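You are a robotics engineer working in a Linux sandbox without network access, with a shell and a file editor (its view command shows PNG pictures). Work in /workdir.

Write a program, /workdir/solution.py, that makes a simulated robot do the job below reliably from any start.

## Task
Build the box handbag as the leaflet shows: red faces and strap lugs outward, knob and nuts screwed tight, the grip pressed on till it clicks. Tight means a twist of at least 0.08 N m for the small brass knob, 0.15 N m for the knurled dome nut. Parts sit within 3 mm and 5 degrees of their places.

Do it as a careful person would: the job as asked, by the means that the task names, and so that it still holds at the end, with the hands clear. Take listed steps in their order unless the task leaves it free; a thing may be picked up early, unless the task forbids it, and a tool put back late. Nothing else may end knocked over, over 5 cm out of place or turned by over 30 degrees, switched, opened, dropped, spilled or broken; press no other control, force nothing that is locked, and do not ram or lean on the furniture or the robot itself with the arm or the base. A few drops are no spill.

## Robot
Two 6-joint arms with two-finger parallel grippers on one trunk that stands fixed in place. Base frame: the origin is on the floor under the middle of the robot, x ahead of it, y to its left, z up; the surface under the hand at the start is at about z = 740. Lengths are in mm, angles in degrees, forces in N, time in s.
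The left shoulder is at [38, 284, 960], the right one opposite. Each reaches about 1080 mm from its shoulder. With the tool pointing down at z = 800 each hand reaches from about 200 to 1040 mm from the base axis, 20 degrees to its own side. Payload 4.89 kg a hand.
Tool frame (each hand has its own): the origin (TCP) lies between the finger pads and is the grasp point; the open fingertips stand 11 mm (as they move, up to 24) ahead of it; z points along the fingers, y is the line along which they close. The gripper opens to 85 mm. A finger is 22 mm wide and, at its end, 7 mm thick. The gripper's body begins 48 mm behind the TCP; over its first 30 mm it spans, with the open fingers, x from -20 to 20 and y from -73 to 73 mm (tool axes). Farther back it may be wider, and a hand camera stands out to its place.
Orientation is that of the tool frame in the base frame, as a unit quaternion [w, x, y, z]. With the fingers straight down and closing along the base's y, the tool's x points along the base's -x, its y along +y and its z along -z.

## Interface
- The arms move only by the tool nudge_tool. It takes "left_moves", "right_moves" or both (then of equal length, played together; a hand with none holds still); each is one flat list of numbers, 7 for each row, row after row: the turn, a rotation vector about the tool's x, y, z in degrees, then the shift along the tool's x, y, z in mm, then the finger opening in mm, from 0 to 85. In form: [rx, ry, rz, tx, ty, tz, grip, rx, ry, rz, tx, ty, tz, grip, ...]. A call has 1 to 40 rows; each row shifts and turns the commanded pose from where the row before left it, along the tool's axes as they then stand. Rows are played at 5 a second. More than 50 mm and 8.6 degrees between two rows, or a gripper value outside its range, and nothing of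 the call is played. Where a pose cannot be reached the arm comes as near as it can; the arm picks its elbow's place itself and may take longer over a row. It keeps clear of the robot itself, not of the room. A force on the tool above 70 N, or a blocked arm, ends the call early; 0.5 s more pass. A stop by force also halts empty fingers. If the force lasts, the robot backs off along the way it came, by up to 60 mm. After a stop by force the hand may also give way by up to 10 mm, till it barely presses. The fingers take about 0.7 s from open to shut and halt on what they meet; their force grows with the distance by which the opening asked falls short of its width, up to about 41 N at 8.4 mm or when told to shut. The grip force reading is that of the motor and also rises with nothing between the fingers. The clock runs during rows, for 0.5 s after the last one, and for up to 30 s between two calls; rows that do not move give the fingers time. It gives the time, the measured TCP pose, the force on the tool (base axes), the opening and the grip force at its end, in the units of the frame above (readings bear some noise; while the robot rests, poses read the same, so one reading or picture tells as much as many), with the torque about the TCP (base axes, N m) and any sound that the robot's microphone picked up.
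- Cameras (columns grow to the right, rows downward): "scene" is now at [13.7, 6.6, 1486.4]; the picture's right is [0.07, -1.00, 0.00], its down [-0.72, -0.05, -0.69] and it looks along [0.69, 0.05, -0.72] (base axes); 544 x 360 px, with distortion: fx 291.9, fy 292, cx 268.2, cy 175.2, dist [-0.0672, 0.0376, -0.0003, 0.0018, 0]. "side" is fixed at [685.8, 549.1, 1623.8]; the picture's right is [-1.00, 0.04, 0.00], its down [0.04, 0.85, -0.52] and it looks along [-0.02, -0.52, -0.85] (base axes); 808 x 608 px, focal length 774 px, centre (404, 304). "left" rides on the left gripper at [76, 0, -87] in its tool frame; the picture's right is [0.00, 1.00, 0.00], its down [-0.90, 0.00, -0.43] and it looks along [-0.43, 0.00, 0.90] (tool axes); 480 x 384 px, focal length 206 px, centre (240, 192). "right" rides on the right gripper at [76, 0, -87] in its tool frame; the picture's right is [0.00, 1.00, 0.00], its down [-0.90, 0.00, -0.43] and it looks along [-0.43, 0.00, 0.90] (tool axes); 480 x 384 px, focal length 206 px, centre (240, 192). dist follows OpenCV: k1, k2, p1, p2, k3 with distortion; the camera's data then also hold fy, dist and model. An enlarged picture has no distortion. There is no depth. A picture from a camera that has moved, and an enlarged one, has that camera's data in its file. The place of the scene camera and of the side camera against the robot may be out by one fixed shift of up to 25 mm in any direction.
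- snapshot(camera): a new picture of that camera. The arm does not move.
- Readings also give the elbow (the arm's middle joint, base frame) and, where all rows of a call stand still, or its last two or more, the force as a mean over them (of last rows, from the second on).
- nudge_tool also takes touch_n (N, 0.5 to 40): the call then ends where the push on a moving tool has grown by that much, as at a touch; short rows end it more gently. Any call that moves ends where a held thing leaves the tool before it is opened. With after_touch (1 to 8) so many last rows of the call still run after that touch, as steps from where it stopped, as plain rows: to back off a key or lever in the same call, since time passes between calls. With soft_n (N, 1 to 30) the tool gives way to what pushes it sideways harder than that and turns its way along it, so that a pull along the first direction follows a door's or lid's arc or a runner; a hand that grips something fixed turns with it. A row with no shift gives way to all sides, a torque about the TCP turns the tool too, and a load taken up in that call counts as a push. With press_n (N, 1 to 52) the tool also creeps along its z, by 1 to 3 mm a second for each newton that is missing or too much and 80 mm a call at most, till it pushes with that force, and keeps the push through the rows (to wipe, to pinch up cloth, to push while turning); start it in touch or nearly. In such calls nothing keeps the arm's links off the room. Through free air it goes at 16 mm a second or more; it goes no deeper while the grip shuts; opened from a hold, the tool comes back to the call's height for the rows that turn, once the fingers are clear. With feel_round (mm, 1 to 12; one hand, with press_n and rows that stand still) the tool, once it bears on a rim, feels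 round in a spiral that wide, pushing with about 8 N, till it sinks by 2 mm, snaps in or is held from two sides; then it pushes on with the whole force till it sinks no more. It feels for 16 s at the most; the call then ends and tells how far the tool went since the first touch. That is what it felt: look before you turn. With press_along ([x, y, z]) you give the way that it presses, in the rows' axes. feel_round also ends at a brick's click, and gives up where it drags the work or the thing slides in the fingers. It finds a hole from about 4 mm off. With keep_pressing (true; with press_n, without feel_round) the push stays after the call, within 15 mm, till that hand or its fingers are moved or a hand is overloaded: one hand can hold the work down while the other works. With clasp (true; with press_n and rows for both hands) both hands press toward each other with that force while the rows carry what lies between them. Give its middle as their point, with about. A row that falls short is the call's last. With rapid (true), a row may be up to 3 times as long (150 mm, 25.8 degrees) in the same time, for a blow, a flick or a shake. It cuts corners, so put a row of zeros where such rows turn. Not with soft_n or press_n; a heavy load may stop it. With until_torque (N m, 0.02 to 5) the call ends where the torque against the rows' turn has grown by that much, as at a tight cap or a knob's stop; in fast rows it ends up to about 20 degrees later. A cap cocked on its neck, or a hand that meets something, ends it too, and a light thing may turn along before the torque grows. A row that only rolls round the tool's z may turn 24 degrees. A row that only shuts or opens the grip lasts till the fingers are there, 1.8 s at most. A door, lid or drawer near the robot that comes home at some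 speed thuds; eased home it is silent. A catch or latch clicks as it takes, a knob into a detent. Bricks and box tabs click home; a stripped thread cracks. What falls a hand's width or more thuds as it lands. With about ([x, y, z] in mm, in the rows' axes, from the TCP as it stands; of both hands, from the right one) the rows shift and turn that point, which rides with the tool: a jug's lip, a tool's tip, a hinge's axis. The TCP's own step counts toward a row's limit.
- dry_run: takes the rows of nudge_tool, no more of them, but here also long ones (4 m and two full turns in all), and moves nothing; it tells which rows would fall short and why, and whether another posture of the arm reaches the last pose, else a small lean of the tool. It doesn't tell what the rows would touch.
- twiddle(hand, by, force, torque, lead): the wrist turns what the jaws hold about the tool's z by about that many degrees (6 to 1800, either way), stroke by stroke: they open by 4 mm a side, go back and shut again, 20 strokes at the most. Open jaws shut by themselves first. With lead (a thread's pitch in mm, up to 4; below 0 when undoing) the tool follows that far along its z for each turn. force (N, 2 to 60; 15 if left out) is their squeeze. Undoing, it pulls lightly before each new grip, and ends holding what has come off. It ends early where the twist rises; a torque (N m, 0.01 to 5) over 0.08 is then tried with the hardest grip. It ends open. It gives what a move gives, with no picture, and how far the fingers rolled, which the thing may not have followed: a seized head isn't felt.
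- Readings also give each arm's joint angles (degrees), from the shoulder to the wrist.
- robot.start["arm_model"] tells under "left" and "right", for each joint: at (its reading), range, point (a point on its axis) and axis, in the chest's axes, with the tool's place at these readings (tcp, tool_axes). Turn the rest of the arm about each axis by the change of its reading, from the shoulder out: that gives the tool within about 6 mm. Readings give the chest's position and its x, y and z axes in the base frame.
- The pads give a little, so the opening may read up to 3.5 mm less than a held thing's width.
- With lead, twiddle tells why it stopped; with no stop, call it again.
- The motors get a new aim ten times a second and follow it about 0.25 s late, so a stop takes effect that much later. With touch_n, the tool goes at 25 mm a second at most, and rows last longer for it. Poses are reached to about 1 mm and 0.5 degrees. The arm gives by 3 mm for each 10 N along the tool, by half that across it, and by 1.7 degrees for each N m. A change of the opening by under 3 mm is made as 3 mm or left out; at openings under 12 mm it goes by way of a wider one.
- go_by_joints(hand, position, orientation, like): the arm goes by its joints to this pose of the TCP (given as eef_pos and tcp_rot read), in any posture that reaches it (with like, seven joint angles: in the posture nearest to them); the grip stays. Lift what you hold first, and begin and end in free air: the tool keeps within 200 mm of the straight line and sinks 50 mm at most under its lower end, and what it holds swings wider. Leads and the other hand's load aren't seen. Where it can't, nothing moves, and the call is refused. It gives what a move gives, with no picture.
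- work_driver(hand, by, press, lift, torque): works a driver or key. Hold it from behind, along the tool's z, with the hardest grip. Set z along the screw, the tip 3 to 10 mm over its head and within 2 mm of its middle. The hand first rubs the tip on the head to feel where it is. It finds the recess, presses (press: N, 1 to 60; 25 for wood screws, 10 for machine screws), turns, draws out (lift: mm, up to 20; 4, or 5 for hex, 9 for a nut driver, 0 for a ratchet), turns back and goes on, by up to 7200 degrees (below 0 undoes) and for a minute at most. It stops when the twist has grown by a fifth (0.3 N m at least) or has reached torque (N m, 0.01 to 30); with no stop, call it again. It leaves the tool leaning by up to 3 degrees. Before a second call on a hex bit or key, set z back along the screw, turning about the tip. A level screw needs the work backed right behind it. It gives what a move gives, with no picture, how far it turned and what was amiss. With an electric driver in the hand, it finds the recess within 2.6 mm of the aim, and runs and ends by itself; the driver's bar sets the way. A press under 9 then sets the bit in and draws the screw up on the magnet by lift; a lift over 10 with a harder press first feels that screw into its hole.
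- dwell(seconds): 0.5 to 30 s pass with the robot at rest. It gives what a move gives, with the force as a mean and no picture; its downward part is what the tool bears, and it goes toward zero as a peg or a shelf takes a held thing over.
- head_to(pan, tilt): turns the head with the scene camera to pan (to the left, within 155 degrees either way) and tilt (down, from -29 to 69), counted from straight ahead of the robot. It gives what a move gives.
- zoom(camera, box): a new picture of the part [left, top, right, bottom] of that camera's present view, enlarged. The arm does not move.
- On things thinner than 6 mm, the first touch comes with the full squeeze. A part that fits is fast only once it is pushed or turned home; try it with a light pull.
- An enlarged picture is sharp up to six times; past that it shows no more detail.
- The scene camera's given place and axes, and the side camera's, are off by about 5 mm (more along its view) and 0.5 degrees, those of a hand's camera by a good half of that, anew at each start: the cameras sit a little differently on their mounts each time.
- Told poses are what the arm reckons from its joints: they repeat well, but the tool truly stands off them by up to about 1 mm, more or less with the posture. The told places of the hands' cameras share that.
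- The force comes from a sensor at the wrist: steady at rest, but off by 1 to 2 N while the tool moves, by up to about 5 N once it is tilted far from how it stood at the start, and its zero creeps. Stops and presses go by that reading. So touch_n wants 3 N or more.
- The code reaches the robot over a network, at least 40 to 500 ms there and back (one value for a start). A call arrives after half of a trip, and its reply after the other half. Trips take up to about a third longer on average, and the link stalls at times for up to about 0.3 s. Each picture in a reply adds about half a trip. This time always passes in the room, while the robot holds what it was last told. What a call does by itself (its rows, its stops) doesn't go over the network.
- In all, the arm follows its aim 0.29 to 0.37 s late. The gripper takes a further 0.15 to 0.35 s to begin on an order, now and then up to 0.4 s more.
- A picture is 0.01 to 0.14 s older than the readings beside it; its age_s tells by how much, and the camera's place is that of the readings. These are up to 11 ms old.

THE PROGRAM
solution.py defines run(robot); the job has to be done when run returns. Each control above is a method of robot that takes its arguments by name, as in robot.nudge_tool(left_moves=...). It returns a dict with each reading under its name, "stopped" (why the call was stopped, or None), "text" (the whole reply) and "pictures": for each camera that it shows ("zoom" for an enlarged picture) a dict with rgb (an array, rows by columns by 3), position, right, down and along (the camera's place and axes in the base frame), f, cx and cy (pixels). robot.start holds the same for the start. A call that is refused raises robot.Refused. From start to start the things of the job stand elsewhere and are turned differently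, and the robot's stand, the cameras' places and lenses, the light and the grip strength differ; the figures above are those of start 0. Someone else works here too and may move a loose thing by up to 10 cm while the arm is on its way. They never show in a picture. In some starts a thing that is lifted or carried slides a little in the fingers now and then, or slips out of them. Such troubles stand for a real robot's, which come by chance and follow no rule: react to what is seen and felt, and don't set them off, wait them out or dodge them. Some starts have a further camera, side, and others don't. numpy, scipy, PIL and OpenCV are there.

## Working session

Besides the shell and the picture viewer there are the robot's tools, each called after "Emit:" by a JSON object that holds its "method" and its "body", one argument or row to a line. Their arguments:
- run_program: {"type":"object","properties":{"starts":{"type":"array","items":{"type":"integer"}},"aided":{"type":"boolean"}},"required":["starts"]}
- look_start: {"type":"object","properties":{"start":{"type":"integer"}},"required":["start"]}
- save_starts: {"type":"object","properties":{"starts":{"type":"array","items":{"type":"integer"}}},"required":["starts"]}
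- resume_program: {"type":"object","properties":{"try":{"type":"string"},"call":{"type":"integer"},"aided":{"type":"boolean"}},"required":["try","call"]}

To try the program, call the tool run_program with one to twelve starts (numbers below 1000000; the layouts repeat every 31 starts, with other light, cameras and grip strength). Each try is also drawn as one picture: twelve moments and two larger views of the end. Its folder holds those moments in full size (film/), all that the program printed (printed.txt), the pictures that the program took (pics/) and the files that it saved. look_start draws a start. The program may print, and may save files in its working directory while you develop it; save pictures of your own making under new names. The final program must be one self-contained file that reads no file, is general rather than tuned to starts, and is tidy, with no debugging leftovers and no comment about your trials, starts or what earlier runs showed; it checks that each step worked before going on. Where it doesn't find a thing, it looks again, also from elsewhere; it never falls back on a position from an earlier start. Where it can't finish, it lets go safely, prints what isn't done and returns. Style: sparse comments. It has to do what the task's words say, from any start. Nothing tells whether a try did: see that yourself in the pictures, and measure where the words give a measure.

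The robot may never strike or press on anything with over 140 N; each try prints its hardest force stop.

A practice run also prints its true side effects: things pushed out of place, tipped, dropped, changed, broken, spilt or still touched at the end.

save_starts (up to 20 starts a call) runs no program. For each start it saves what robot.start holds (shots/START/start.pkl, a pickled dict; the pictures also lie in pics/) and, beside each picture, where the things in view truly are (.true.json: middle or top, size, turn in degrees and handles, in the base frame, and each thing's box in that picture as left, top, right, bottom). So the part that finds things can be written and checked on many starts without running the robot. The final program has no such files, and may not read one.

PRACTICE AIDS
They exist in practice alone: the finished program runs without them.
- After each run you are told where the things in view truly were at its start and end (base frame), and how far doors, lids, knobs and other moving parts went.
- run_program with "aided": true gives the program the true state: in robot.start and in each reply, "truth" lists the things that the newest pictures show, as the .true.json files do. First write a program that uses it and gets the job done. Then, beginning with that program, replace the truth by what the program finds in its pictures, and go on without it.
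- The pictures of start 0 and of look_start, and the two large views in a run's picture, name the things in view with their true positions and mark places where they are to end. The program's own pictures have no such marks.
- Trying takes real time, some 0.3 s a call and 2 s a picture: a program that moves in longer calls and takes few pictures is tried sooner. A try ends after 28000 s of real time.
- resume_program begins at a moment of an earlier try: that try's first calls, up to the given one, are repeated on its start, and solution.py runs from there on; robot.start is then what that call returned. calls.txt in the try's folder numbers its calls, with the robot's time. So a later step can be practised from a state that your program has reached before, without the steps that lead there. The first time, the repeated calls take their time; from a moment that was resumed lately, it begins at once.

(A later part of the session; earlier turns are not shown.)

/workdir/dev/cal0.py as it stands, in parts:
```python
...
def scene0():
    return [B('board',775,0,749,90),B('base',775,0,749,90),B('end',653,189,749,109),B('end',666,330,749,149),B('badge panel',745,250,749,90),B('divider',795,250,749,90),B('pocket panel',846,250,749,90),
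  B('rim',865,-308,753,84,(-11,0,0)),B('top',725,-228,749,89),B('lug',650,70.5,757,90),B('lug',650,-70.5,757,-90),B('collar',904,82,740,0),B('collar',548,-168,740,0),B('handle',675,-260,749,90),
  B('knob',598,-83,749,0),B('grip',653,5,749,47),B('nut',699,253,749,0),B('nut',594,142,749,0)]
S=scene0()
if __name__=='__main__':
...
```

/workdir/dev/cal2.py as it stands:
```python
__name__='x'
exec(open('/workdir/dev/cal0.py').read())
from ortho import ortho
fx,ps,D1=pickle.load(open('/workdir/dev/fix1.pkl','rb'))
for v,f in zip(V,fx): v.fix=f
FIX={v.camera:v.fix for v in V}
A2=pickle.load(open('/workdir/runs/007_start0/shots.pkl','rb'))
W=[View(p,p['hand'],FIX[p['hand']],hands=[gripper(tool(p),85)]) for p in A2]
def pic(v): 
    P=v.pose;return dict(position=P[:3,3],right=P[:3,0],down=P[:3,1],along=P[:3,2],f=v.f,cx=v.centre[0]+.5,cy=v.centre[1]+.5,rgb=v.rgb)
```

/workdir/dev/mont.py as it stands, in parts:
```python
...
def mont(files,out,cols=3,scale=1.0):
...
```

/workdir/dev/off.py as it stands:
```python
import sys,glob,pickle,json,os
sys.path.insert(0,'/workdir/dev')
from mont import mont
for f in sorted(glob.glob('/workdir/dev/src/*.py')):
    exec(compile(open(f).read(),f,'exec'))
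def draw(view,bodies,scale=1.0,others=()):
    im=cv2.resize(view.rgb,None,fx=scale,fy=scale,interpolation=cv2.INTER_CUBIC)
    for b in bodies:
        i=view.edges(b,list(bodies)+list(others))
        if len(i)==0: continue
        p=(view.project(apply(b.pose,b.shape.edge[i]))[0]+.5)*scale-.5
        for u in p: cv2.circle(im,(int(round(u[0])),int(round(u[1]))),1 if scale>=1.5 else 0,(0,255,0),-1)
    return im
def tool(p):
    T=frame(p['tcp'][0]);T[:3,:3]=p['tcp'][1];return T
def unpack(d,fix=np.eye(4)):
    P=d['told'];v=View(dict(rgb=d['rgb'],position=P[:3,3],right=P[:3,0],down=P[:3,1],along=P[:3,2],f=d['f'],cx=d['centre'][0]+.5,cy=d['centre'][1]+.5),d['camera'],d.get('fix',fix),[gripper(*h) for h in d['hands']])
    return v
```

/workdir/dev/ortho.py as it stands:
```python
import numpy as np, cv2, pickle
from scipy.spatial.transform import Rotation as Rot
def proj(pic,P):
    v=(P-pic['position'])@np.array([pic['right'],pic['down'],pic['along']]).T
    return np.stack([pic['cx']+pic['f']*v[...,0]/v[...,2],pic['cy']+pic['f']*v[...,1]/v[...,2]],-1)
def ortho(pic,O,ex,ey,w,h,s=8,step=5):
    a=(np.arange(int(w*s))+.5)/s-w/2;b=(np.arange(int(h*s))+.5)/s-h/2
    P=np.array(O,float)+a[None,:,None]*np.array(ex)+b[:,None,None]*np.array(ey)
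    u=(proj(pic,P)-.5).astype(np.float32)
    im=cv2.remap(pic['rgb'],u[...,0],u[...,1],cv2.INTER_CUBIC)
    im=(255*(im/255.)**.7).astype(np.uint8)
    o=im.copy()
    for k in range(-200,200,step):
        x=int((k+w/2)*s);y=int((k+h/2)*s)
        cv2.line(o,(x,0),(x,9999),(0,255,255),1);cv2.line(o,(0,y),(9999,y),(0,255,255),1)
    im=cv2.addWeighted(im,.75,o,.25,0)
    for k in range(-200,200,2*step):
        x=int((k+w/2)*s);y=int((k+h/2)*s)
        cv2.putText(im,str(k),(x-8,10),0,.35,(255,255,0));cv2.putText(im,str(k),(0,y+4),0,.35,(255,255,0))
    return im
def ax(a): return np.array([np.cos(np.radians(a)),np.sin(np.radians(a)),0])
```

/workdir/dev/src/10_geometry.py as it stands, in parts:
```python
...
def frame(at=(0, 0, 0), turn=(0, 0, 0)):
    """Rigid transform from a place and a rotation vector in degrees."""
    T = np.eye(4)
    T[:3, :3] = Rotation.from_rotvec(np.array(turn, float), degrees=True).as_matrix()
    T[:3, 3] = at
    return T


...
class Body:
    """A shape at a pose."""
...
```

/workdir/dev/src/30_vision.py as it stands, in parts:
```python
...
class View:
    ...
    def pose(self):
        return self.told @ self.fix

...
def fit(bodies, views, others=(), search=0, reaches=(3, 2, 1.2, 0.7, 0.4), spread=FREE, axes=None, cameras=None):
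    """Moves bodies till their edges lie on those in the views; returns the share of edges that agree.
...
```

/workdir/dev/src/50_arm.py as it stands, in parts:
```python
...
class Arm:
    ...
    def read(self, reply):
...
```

View /workdir/pics/m.png

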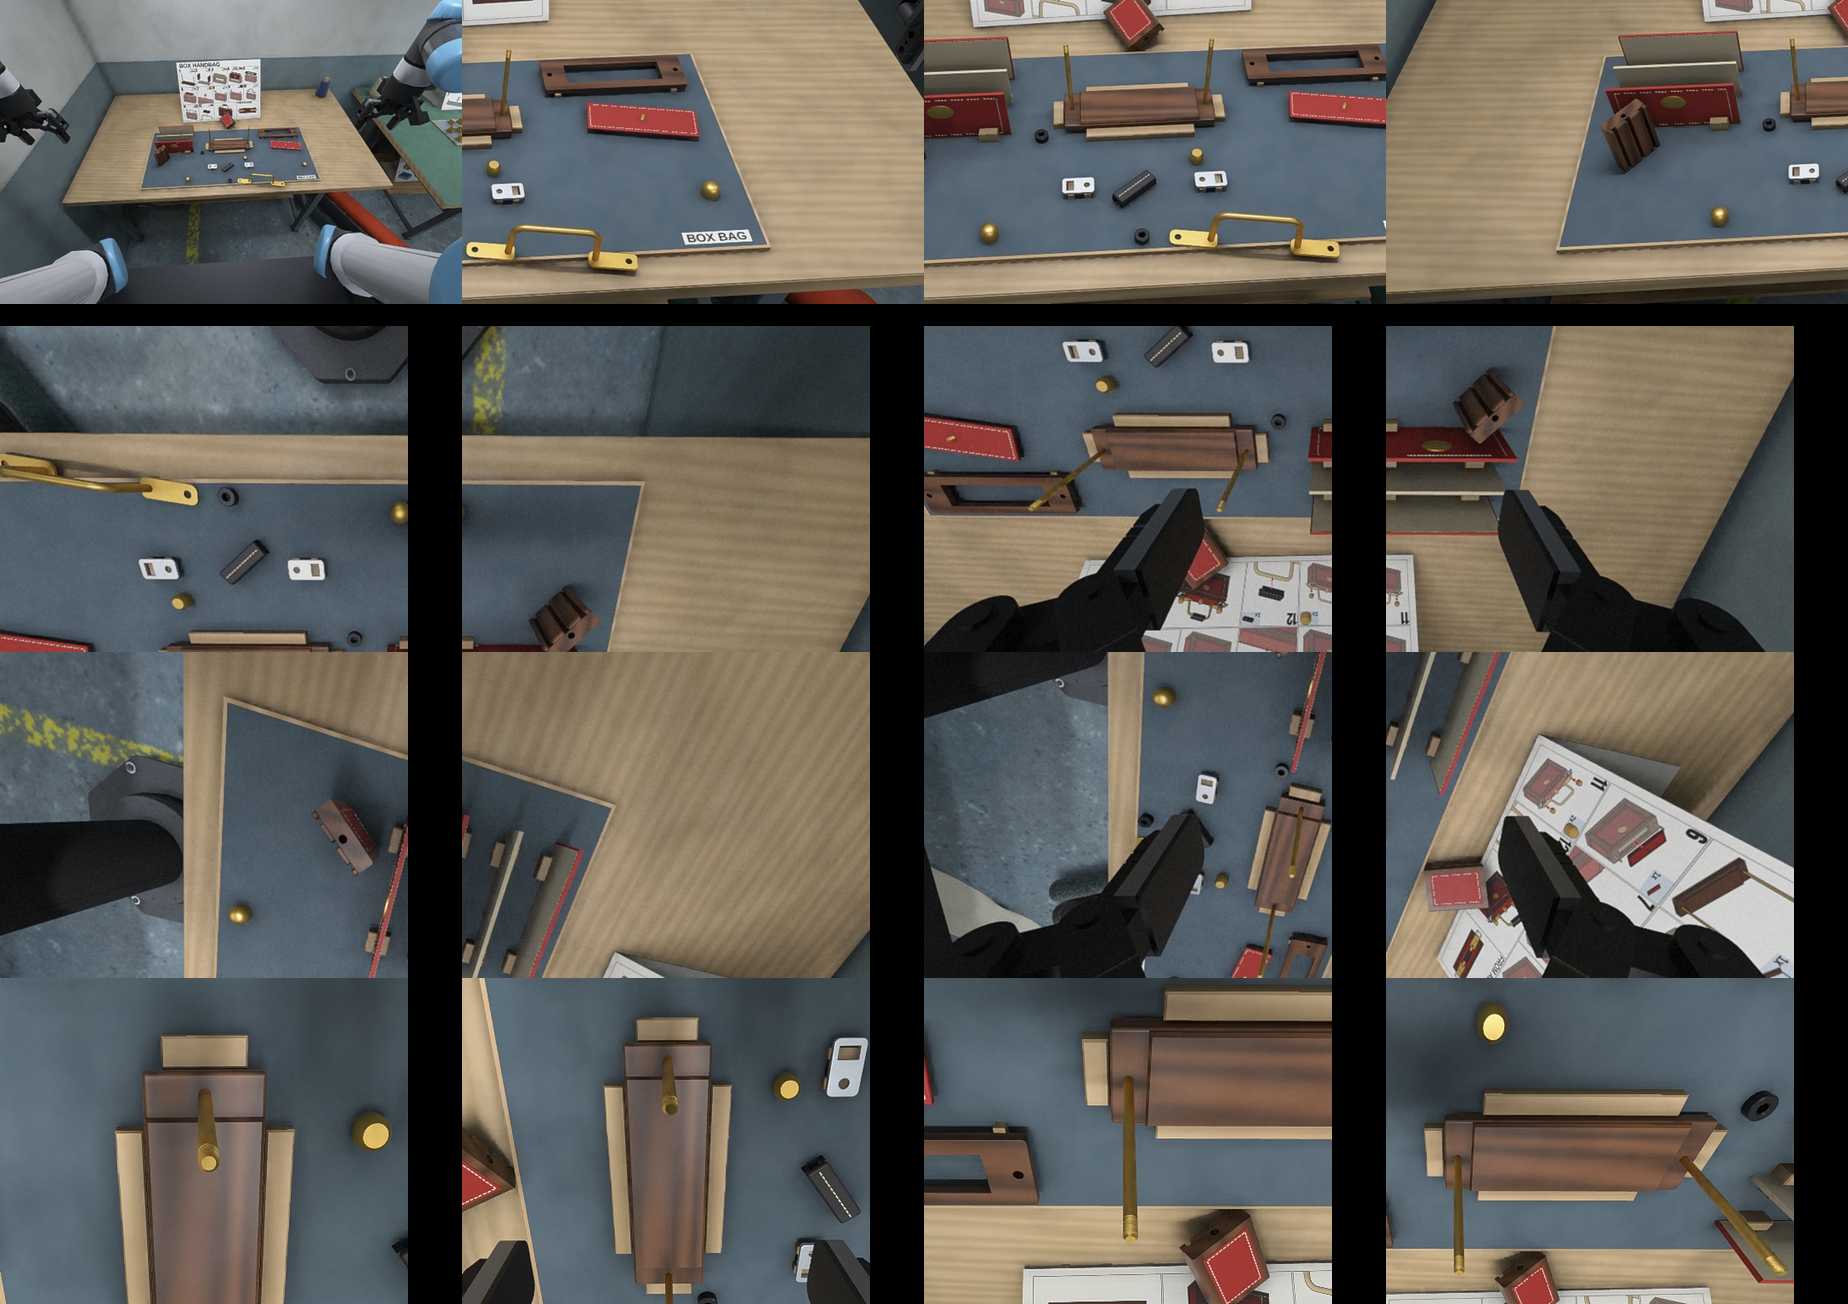

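```bash
cd /workdir/dev; grep -o '{"name": "[a-z ]*board[^}]*}' ../shots/*/pics/*.true.json | head -2; python3 - <<'E'
exec(open('/workdir/dev/cal2.py').read().replace("D1=","_=").replace("S=scene0()","").replace("exec(open('/workdir/dev/cal0.py').read())","exec(open('/workdir/dev/cal0.py').read().replace('S=scene0()',''))").replace('fix1','fix2'))
np.set_printoptions(suppress=True,precision=2,linewidth=150)
S=[Body(n,frame((770,0,749),(0,0,90))) for n in('board','base')]
VV=W[:16]
print(fit(S,VV,reaches=(1,.6,.4,.3),spread=(2,2,.001,.001,.001,.001),cameras={'right':(1,1,1,.2,.2,.2)}),S[0].pose[:3,3],S[1].pose[:3,3])
mont([draw(W[i],S,1.5) for i in (1,6,13,8,14,3)],'/workdir/pics/m.png',3,.9)
E
```

```text
../shots/18/pics/000_left.true.json:{"name": "box bag job board", "centre": [625.0, 0.0, 753.0], "size": [760.0, 330.0, 27.0], "yaw": -90.0, "tilt": 0, "foot_top_z": [740.0, 767.0], "box": [0, 93, 392, 264]}
../shots/18/pics/000_right.true.json:{"name": "box bag job board", "centre": [625.0, 0.0, 753.0], "size": [760.0, 330.0, 27.0], "yaw": -90.0, "tilt": 0, "foot_top_z": [740.0, 767.0], "box": [225, 0, 480, 190]}
0.7261700210259174 [770.16  -0.31 749.  ] [770.27  -0.01 749.  ]
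```

View /workdir/pics/m.png

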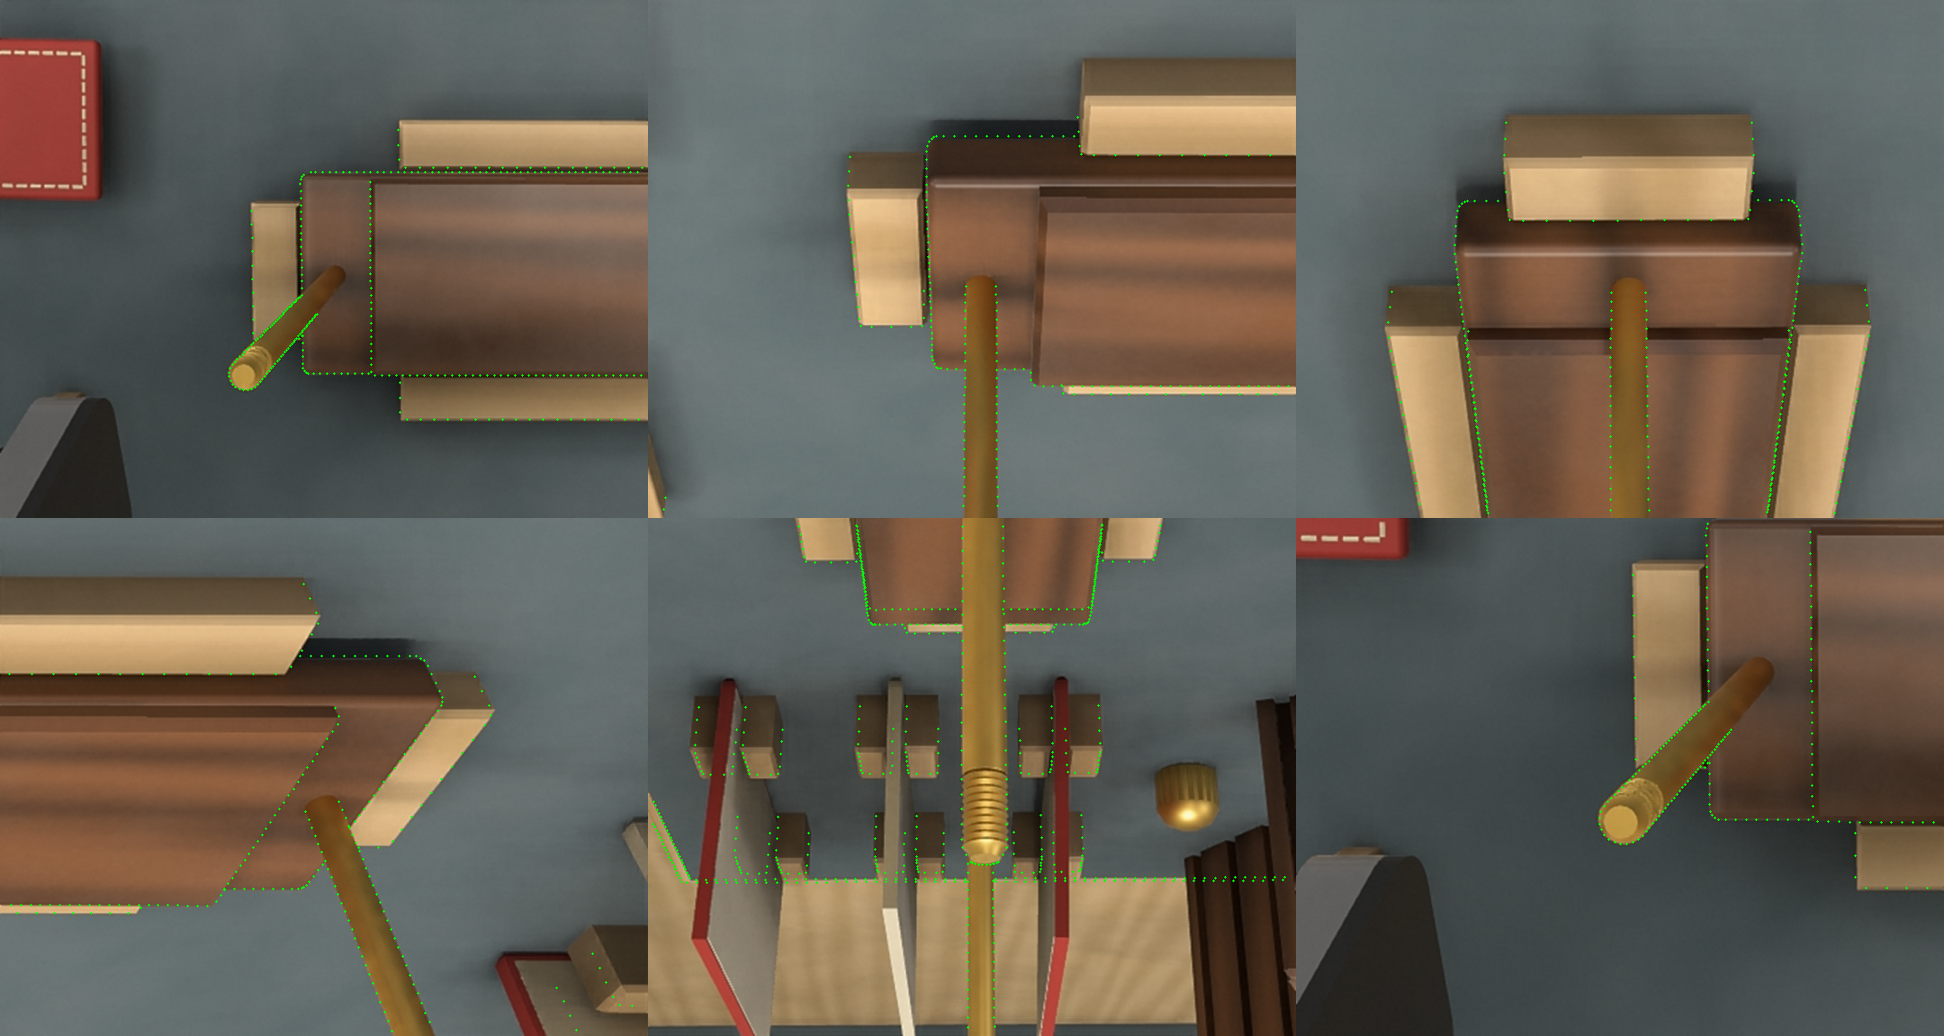

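```bash
cd /workdir && ls -la . dev dev/src runs && nproc && free -g
```

```text
.:
total 68
drwxr-xr-x  7 agent agent  4096 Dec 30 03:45 .
drwxr-xr-x 22 root  root   4096 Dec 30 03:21 ..
drwxr-xr-x  3 agent agent  4096 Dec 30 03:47 dev
drwxr-xr-x  2 agent agent  4096 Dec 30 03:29 pics
drwxr-xr-x 11 agent agent  4096 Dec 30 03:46 runs
drwxr-xr-x 22 agent agent  4096 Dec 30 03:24 shots
-rw-r--r--  1 agent agent 32233 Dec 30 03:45 solution.py
drwxr-xr-x  3 agent agent  4096 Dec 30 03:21 start0
-rw-r--r--  1 agent agent   642 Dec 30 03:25 tools_ls.py

dev:
total 92
drwxr-xr-x 3 agent agent  4096 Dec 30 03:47 .
drwxr-xr-x 7 agent agent  4096 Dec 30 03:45 ..
-rw-r--r-- 1 agent agent   254 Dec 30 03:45 build.py
-rw-r--r-- 1 agent agent  1425 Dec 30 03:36 cal0.py
-rw-r--r-- 1 agent agent  2717 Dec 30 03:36 cal1.py
-rw-r--r-- 1 agent agent   488 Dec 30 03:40 cal2.py
-rw-r--r-- 1 agent agent  1303 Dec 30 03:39 e1.py
-rw-r--r-- 1 agent agent  1785 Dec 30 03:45 e2.py
-rw-r--r-- 1 agent agent  5882 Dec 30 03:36 fix0.pkl
-rw-r--r-- 1 agent agent 10035 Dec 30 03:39 fix1.pkl
-rw-r--r-- 1 agent agent 14158 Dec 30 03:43 fix2.pkl
-rw-r--r-- 1 agent agent  2372 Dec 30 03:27 lib0.py
-rw-r--r-- 1 agent agent   714 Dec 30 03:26 mont.py
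-rw-r--r-- 1 agent agent   926 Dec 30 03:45 off.py
-rw-r--r-- 1 agent agent  1115 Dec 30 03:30 ortho.py
drwxr-xr-x 2 agent agent  4096 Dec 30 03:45 src
-rw-r--r-- 1 agent agent   834 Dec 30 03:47 t_cal.py

dev/src:
total 44
drwxr-xr-x 2 agent agent 4096 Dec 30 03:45 .
drwxr-xr-x 3 agent agent 4096 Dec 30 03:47 ..
-rw-r--r-- 1 agent agent 8045 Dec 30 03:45 10_geometry.py
-rw-r--r-- 1 agent agent 6436 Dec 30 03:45 20_shapes.py
-rw-r--r-- 1 agent agent 8401 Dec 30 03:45 30_vision.py
-rw-r--r-- 1 agent agent 7566 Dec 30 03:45 50_arm.py

runs:
total 44
drwxr-xr-x 11 agent agent 4096 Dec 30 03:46 .
drwxr-xr-x  7 agent agent 4096 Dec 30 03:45 ..
drwxr-xr-x  4 agent agent 4096 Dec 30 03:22 001_start0
drwxr-xr-x  4 agent agent 4096 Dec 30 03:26 003_start0
drwxr-xr-x  4 agent agent 4096 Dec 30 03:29 004_start0
drwxr-xr-x  4 agent agent 4096 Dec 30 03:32 005_start0
drwxr-xr-x  4 agent agent 4096 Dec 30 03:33 006_start0
drwxr-xr-x  4 agent agent 4096 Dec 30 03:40 007_start0
drwxr-xr-x  4 agent agent 4096 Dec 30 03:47 008_start0
drwxr-xr-x  4 agent agent 4096 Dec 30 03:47 008_start13
drwxr-xr-x  4 agent agent 4096 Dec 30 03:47 008_start4
2
               total        used        free      shared  buff/cache   available
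Mem:               3           0           3           0           0           3
Swap:              0           0           0
```

```bash
cd /workdir && cat dev/src/10_geometry.py dev/src/20_shapes.py
```

```text
"""Builds the box handbag: finds each part by fitting its shape to pictures, then sets it in by sight and touch."""
import itertools
from functools import lru_cache

import cv2
import numpy as np
from scipy.spatial import ConvexHull
from scipy.spatial.transform import Rotation

X, Y, Z = np.eye(3)


# ---------------------------------------------------------------- geometry

def unit(v):
    return v / np.linalg.norm(v, axis=-1, keepdims=True)


def frame(at=(0, 0, 0), turn=(0, 0, 0)):
    """Rigid transform from a place and a rotation vector in degrees."""
    T = np.eye(4)
    T[:3, :3] = Rotation.from_rotvec(np.array(turn, float), degrees=True).as_matrix()
    T[:3, 3] = at
    return T


def inv(T):
    U = np.eye(4)
    U[:3, :3] = T[:3, :3].T
    U[:3, 3] = -T[:3, :3].T @ T[:3, 3]
    return U


def apply(T, points):
    return np.asarray(points, float) @ T[:3, :3].T + T[:3, 3]


def turn_of(T):
    return Rotation.from_matrix(T[:3, :3]).as_rotvec(degrees=True)


def rigid(T):
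    """The same pose without rounding errors in its axes."""
    return frame(T[:3, 3], turn_of(T))


def gap(A, B):
    """Distance and angle between two poses."""
    return np.linalg.norm(A[:3, 3] - B[:3, 3]), np.linalg.norm(turn_of(inv(A) @ B))


def angle(a, b):
    return np.degrees(np.arccos(np.clip(unit(a) @ unit(b), -1, 1)))


def outline(length, width, radius=0.0, x=0.0, y=0.0):
    """Rectangle with rounded corners."""
    arc = np.linspace(0, np.pi / 2, 5 if radius else 1)
    corners = [(1, 1), (-1, 1), (-1, -1), (1, -1)]
    return np.array([(x + a * (length / 2 - radius) + radius * np.cos(t + k * np.pi / 2),
                      y + b * (width / 2 - radius) + radius * np.sin(t + k * np.pi / 2))
                     for k, (a, b) in enumerate(corners) for t in arc])


def circle(radius, x=0.0, y=0.0, n=24):
    t = np.arange(n) * 2 * np.pi / n
    return np.c_[x + radius * np.cos(t), y + radius * np.sin(t)]


def stack(*layers):
    """Points of outlines, each given with its height."""
    return np.vstack([np.c_[shape, np.full(len(shape), z)] for shape, z in layers])


def prism(shape, z0, z1):
    return stack((shape, z0), (shape, z1))


def slab(length, width, z0, z1, radius):
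    """Plate with all edges rounded."""
    insets = radius * np.array([(0, 1), (0.3, 0.3), (0.9, 0)])
    return stack(*[(outline(length - 2 * a, width - 2 * a, radius - a), z) for a, b in insets for z in (z0 + b, z1 - b)])


def box(xs, ys, zs):
    return np.array(list(itertools.product(xs, ys, zs)), float)


def lathe(profile, x=0.0, y=0.0):
    return stack(*[(circle(r, x, y), z) for r, z in profile])


def tube(a, b, radius):
    a, b = np.array(a, float), np.array(b, float)
    ring = circle(radius, n=16) @ np.array([Y, np.cross(unit(b - a), Y)])
    return np.vstack([a + ring, b + ring])


class Solid:
    """Convex piece of one colour. Its edges count as outline, and where sharp also as creases."""

    def __init__(self, points, colour, creases=True, seen=True):
        hull = ConvexHull(points)
        self.points, self.colour = points[hull.vertices], colour
        _, first, face = np.unique(hull.equations.round(4) + 0.0, axis=0, return_index=True, return_inverse=True)
        self.planes = hull.equations[first]
        self.triangles, self.normals = points[hull.simplices], hull.equations[:, :3]
        self.edges = []
        for i, neighbours in enumerate(hull.neighbors if seen else []):
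            for k, j in enumerate(neighbours):
                if i < j and face[i] != face[j]:
                    a, b = points[np.delete(hull.simplices[i], k)]
                    m, n = self.normals[i], self.normals[j]
                    self.edges.append((a, b, m, n, creases and m @ n < 0.75))

    def depth(self, points):
        """Roughly the distance of points from the solid; below zero inside it."""
        return (points @ self.planes[:, :3].T + self.planes[:, 3]).max(axis=1)

    def hides(self, eye, points, grow):
        start = self.planes[:, :3] @ eye + self.planes[:, 3] - grow
        slope = (points - eye) @ self.planes[:, :3].T
        t = -start / np.where(np.abs(slope) < 1e-9, 1e-9, slope)
        enter = np.where(slope < 0, t, 0).max(axis=1, initial=0)
        leave = np.where(slope >= 0, t, 1).min(axis=1, initial=1)
        return enter < leave


class Shape:
    """Solids and marks (closed lines on a face: holes, windows), sampled along their edges and over their faces."""

    def __init__(self, solids, marks=(), holes=(), step=1.5):
        self.solids = solids
        self.corners = np.vstack([s.points for s in solids])
        low, high = self.corners.min(axis=0), self.corners.max(axis=0)
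        self.middle, self.size = (low + high) / 2, high - low
        self.radius = np.linalg.norm(self.corners - self.middle, axis=1).max()
        edges = [edge + (i,) for i, s in enumerate(solids) for edge in s.edges]
        for line, normal in marks:
            edges += [(a, b, normal, normal, True, -1) for a, b in zip(line, np.roll(line, 1, axis=0))]
        rows = [np.zeros((0, 15))]
        for a, b, m, n, sharp, owner in edges:
            length = np.linalg.norm(b - a)
            count = max(1, round(length / step))
            t = (np.arange(count)[:, None] + 0.5) / count
            rest = np.r_[(b - a) / length, m, n, sharp, length / count, owner]
            rows.append(np.c_[a + t * (b - a), np.tile(rest, (count, 1))])
        rows = np.vstack(rows)
        rows = rows[self._exposed(rows[:, :3], np.where(rows[:, 14] < 0, np.nan, rows[:, 14]))]
        self.edge, self.tangent, self.left, self.right = np.split(rows[:, :12], 4, axis=1)
        self.sharp, self.length = rows[:, 12] > 0, rows[:, 13]
        self._sample_faces(holes)

    def _exposed(self, points, owner):
        free = np.ones(len(points), bool)
        for i, solid in enumerate(self.solids):
            free &= (owner == i) | np.isnan(owner) | (solid.depth(points) > 0.1)
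        return free

    def _sample_faces(self, holes, count=900):
        random = np.random.default_rng(0)
        triangles = np.vstack([s.triangles for s in self.solids])
        owner = np.concatenate([[i] * len(s.triangles) for i, s in enumerate(self.solids)])
        area = np.linalg.norm(np.cross(triangles[:, 1] - triangles[:, 0], triangles[:, 2] - triangles[:, 0]), axis=1)
        pick = random.choice(len(area), count, p=area / area.sum())
        points = np.einsum('nk,nkd->nd', random.dirichlet([1, 1, 1], count), triangles[pick])
        keep = self._exposed(points, owner[pick])
        for hole in holes:
            keep &= Solid(hole, None, seen=False).depth(points) > 0.5
        self.face, self.normal = points[keep], np.vstack([s.normals for s in self.solids])[pick][keep]
        self.colour = np.array([self.solids[i].colour for i in owner[pick][keep]])


class Body:
    """A shape at a pose."""

    def __init__(self, kind, pose, shape=None):
        self.kind, self.pose = kind, pose
        self.shape = shape or shape_of(kind)

    @property
    def middle(self):
        return apply(self.pose, self.shape.middle)

    def hides(self, eye, points, grow):
        back = inv(self.pose)
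        eye, points = apply(back, eye), apply(back, points)
        ray = points - eye
        along = np.clip(ray @ (self.shape.middle - eye) / (ray * ray).sum(axis=1), 0, 1)
        near = np.linalg.norm(eye + along[:, None] * ray - self.shape.middle, axis=1) < self.shape.radius + grow + 1
        hidden = np.zeros(len(points), bool)
        if near.any():
            hidden[near] = np.any([s.hides(eye, points[near], grow) for s in self.shape.solids], axis=0)
        return hidden

    def distance(self, points):
        """Roughly the least distance from any of the points to the body."""
        points = apply(inv(self.pose), points)
        outside = (np.abs(points - self.shape.middle) - self.shape.size / 2).max(axis=1)
        if outside.min() > 15:
            return outside.min()
        return min(s.depth(points[outside <= 15]).min() for s in self.shape.solids)


# ---------------------------------------------------------------- the kit
# Parts have their origin on their underside and x along the bag, as they sit in it.

MAT, PINE, WALNUT, RED, BRASS, BLACK, WHITE, CREAM = range(8)
TABLE_Z, BOARD_THICKNESS = 740.0, 9.0
ROD_X, ROD_TOP = 88.0, 133.0


def bore(radius, z0, z1, x=0.0):
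    return [(stack((circle(radius, x, n=16), z1)), Z), (stack((circle(radius, x, n=16), z0)), -Z)]


def block(length, width, height, x, y):
    side, top = outline(length, width, 0, x, y), outline(length - 1, width - 1, 0, x, y)
    return Solid(stack((side, 0), (side, height - 1), (top, height - 0.2)), PINE, creases=False)


def board_shape():
    """The board with its jig, racks and rests; the origin lies under the middle of the bag."""
    solids = [Solid(prism(outline(760, 330, y=45), -BOARD_THICKNESS, 0), MAT, creases=False)]
    for s in (-1, 1):
        solids += [block(140, 13, 12, 0, 37 * s), block(13, 40, 12, 106 * s, 0), block(8, 64, 8, -250 + 80 * s, -70),
                   block(8, 20, 8, 70 * s, 120), block(8, 20, 8, 90 * s, 120)]
        solids += [block(19, 9.5, 17, 250 + 52 * s, y + d) for y in (-75, -25, 25) for d in (-7.3, 7.3)]
    return Shape(solids, [(stack((outline(752, 322, y=45), 0)), Z)], step=4)


def base_shape():
    rod = [(2.95, 16), (2.95, ROD_TOP - 1.7), (2, ROD_TOP)]
    step = stack((outline(155.2, 56), 16), (outline(155.2, 56), 20), (outline(152.4, 53.2), 21.4))
    return Shape([Solid(slab(196, 58, 4, 16.4, 2), WALNUT, creases=False), Solid(step, WALNUT, creases=False)]
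                 + [Solid(lathe(rod, x), BRASS, creases=False) for x in (-ROD_X, ROD_X)], step=2)


def end_shape():
    solids = [Solid(prism(outline(15.3, 58, 2, 2.15), 0, 82), WALNUT), Solid(box((9.8, 10.2), (-22, 22), (8, 74)), RED)]
    for width, y in ((5.5, -26.25), (16, -10.5), (16, 10.5), (5.5, 26.25)):
        rib, tip = outline(4.5, width, 0, -7.75, y), outline(2.9, width - 1.6, 0, -7.75, y)
        solids.append(Solid(stack((rib, 0), (rib, 80), (tip, 82)), WALNUT))
    return Shape(solids, bore(3.5, 0, 82))


def divider_shape():
    return Shape([Solid(box((-82, 82), (-2, 2), (0, 68)), CREAM)], step=2)


def panel_shape():
    """Its red face looks along y."""
    return Shape([Solid(box((-82, 82), (-2, 2), (0, 76)), RED),
                  Solid(box((-81.5, 81.5), (-2.05, -2), (0.5, 75.5)), CREAM, seen=False)], step=2)


def rim_shape():
    window = outline(132.5, 34)
    marks = [(stack((window, 8)), Z), (stack((window, 0)), -Z)] + bore(3.5, 0, 8, -ROD_X) + bore(3.5, 0, 8, ROD_X)
    return Shape([Solid(prism(outline(196, 58, 3), 0, 8), WALNUT)], marks, [prism(window, -1, 9)], step=2)


def top_shape():
    return Shape([Solid(slab(144, 46, 5, 11, 1.5), RED, creases=False),
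                  Solid(prism(outline(131, 32.5), 0, 5), CREAM, seen=False),
                  Solid(lathe([(2, 11), (2, 17.3), (1.3, 18)]), BRASS, creases=False)])


def lug_shape():
    slot = outline(9.2, 14, 0, 20.5)
    return Shape([Solid(prism(outline(38.7, 22, 4, 10.65), 0, 4), WHITE)],
                 [(stack((slot, 4)), Z), (stack((slot, 0)), -Z)] + bore(3.5, 0, 4),
                 [prism(slot, -1, 5), prism(circle(3.5), -1, 5)], step=1)


def handle_shape():
    path = [(48.3, 4)] + [(32.3 + 16 * np.cos(t), 40.3 + 16 * np.sin(t)) for t in np.linspace(0, np.pi / 2, 4)]
    solids, marks = [Solid(tube((-32.3, 0, 56.3), (32.3, 0, 56.3), 3.9), BRASS, creases=False)], []
    for s in (-1, 1):
        solids += [Solid(tube((s * a[0], 0, a[1]), (s * b[0], 0, b[1]), 3.9), BRASS, creases=False)
                   for a, b in zip(path, path[1:])]
        solids.append(Solid(prism(outline(55.4, 20, 5, s * 70.3), 0, 4), BRASS))
        marks += bore(3.7, 0, 4, s * ROD_X)
    return Shape(solids, marks)


def grip_shape():
    back = stack((outline(56, 18, 2), 11.3), (outline(56, 18, 2), 14), (outline(55, 17, 1.5), 15.4), (outline(52, 14, 0.5), 16))
    lips = [stack((outline(56, 2.5, y=y), 0), (outline(56, 4.75, y=y), 0.8), (outline(56, 4.75, y=y), 11.3))
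            for y in (-6.6, 6.6)]
    return Shape([Solid(p, BLACK, creases=False) for p in [back] + lips], step=1)


def nut_shape():
    dome = [(2 + 8.4 * np.cos(t), 11 + 8 * np.sin(t)) for t in np.linspace(0, np.pi / 2, 6)]
    return Shape([Solid(lathe([(10.4, 0)] + dome), BRASS, creases=False)], bore(3.5, 0, 19)[1:], step=1)


def knob_shape():
    return Shape([Solid(lathe([(8.9, 0), (8.9, 12), (6.1, 16)]), BRASS)], bore(2.5, 0, 16)[1:], step=1)


def collar_shape():
    return Shape([Solid(lathe([(7.8, 0), (8.6, 0.8), (8.6, 9.2), (7.8, 10)]), BLACK, creases=False)], bore(3.5, 1, 9), step=1)


def table_shape():
    return Shape([Solid(box((-1500, 1500), (-1500, 1500), (-100, 0)), PINE, seen=False)])


def leaflet_shape():
    """The leaflet's card, leaning back along x from its lower edge."""
    return Shape([Solid(apply(frame(turn=(0, 20, 0)), box((0, 4), (-200, 200), (0, 300))), WHITE)], step=8)


SHAPES = {'board': board_shape, 'base': base_shape, 'end': end_shape, 'divider': divider_shape, 'panel': panel_shape,
          'rim': rim_shape, 'top': top_shape, 'lug': lug_shape, 'handle': handle_shape, 'grip': grip_shape,
          'nut': nut_shape, 'knob': knob_shape, 'collar': collar_shape, 'table': table_shape, 'leaflet': leaflet_shape}


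@lru_cache(None)
def shape_of(kind):
    return SHAPES[kind]()


def fingertip(opening):
    """How far the fingertips stand ahead of the TCP."""
    return np.sqrt(60 ** 2 - (opening / 2 - 5) ** 2) - 35.6


@lru_cache(None)
def gripper_shape(opening):
    half, tip = opening / 2, fingertip(opening)
    pieces = [box((-20, 20), (-38, 38), (-80, -48)), prism(circle(39, n=12), -230, -72),
              box((35, 97), (-16, 16), (-125, -92)), box((-62, -35), (-16, 16), (-125, -80))]
    for s in (-1, 1):
        pieces += [np.vstack([box((-11, 11), (s * half, s * (half + 7.5)), (tip,)),
                              box((-11, 11), (s * half, s * (half + 14)), (tip - 38,))]),
                   np.vstack([box((-14, 14), (s * (half + 1), s * (half + 18)), (tip - 36,)),
                              box((-20, 20), (s * (half + 1), s * (half + 32)), (tip - 46,)),
                              box((-20, 20), (s * 8, s * min(half + 54, 74)), (-80, -92))])]
    return Shape([Solid(p, BLACK, seen=False) for p in pieces])


def gripper(pose, opening):
    return Body('gripper', pose, gripper_shape(int(round(opening))))
```

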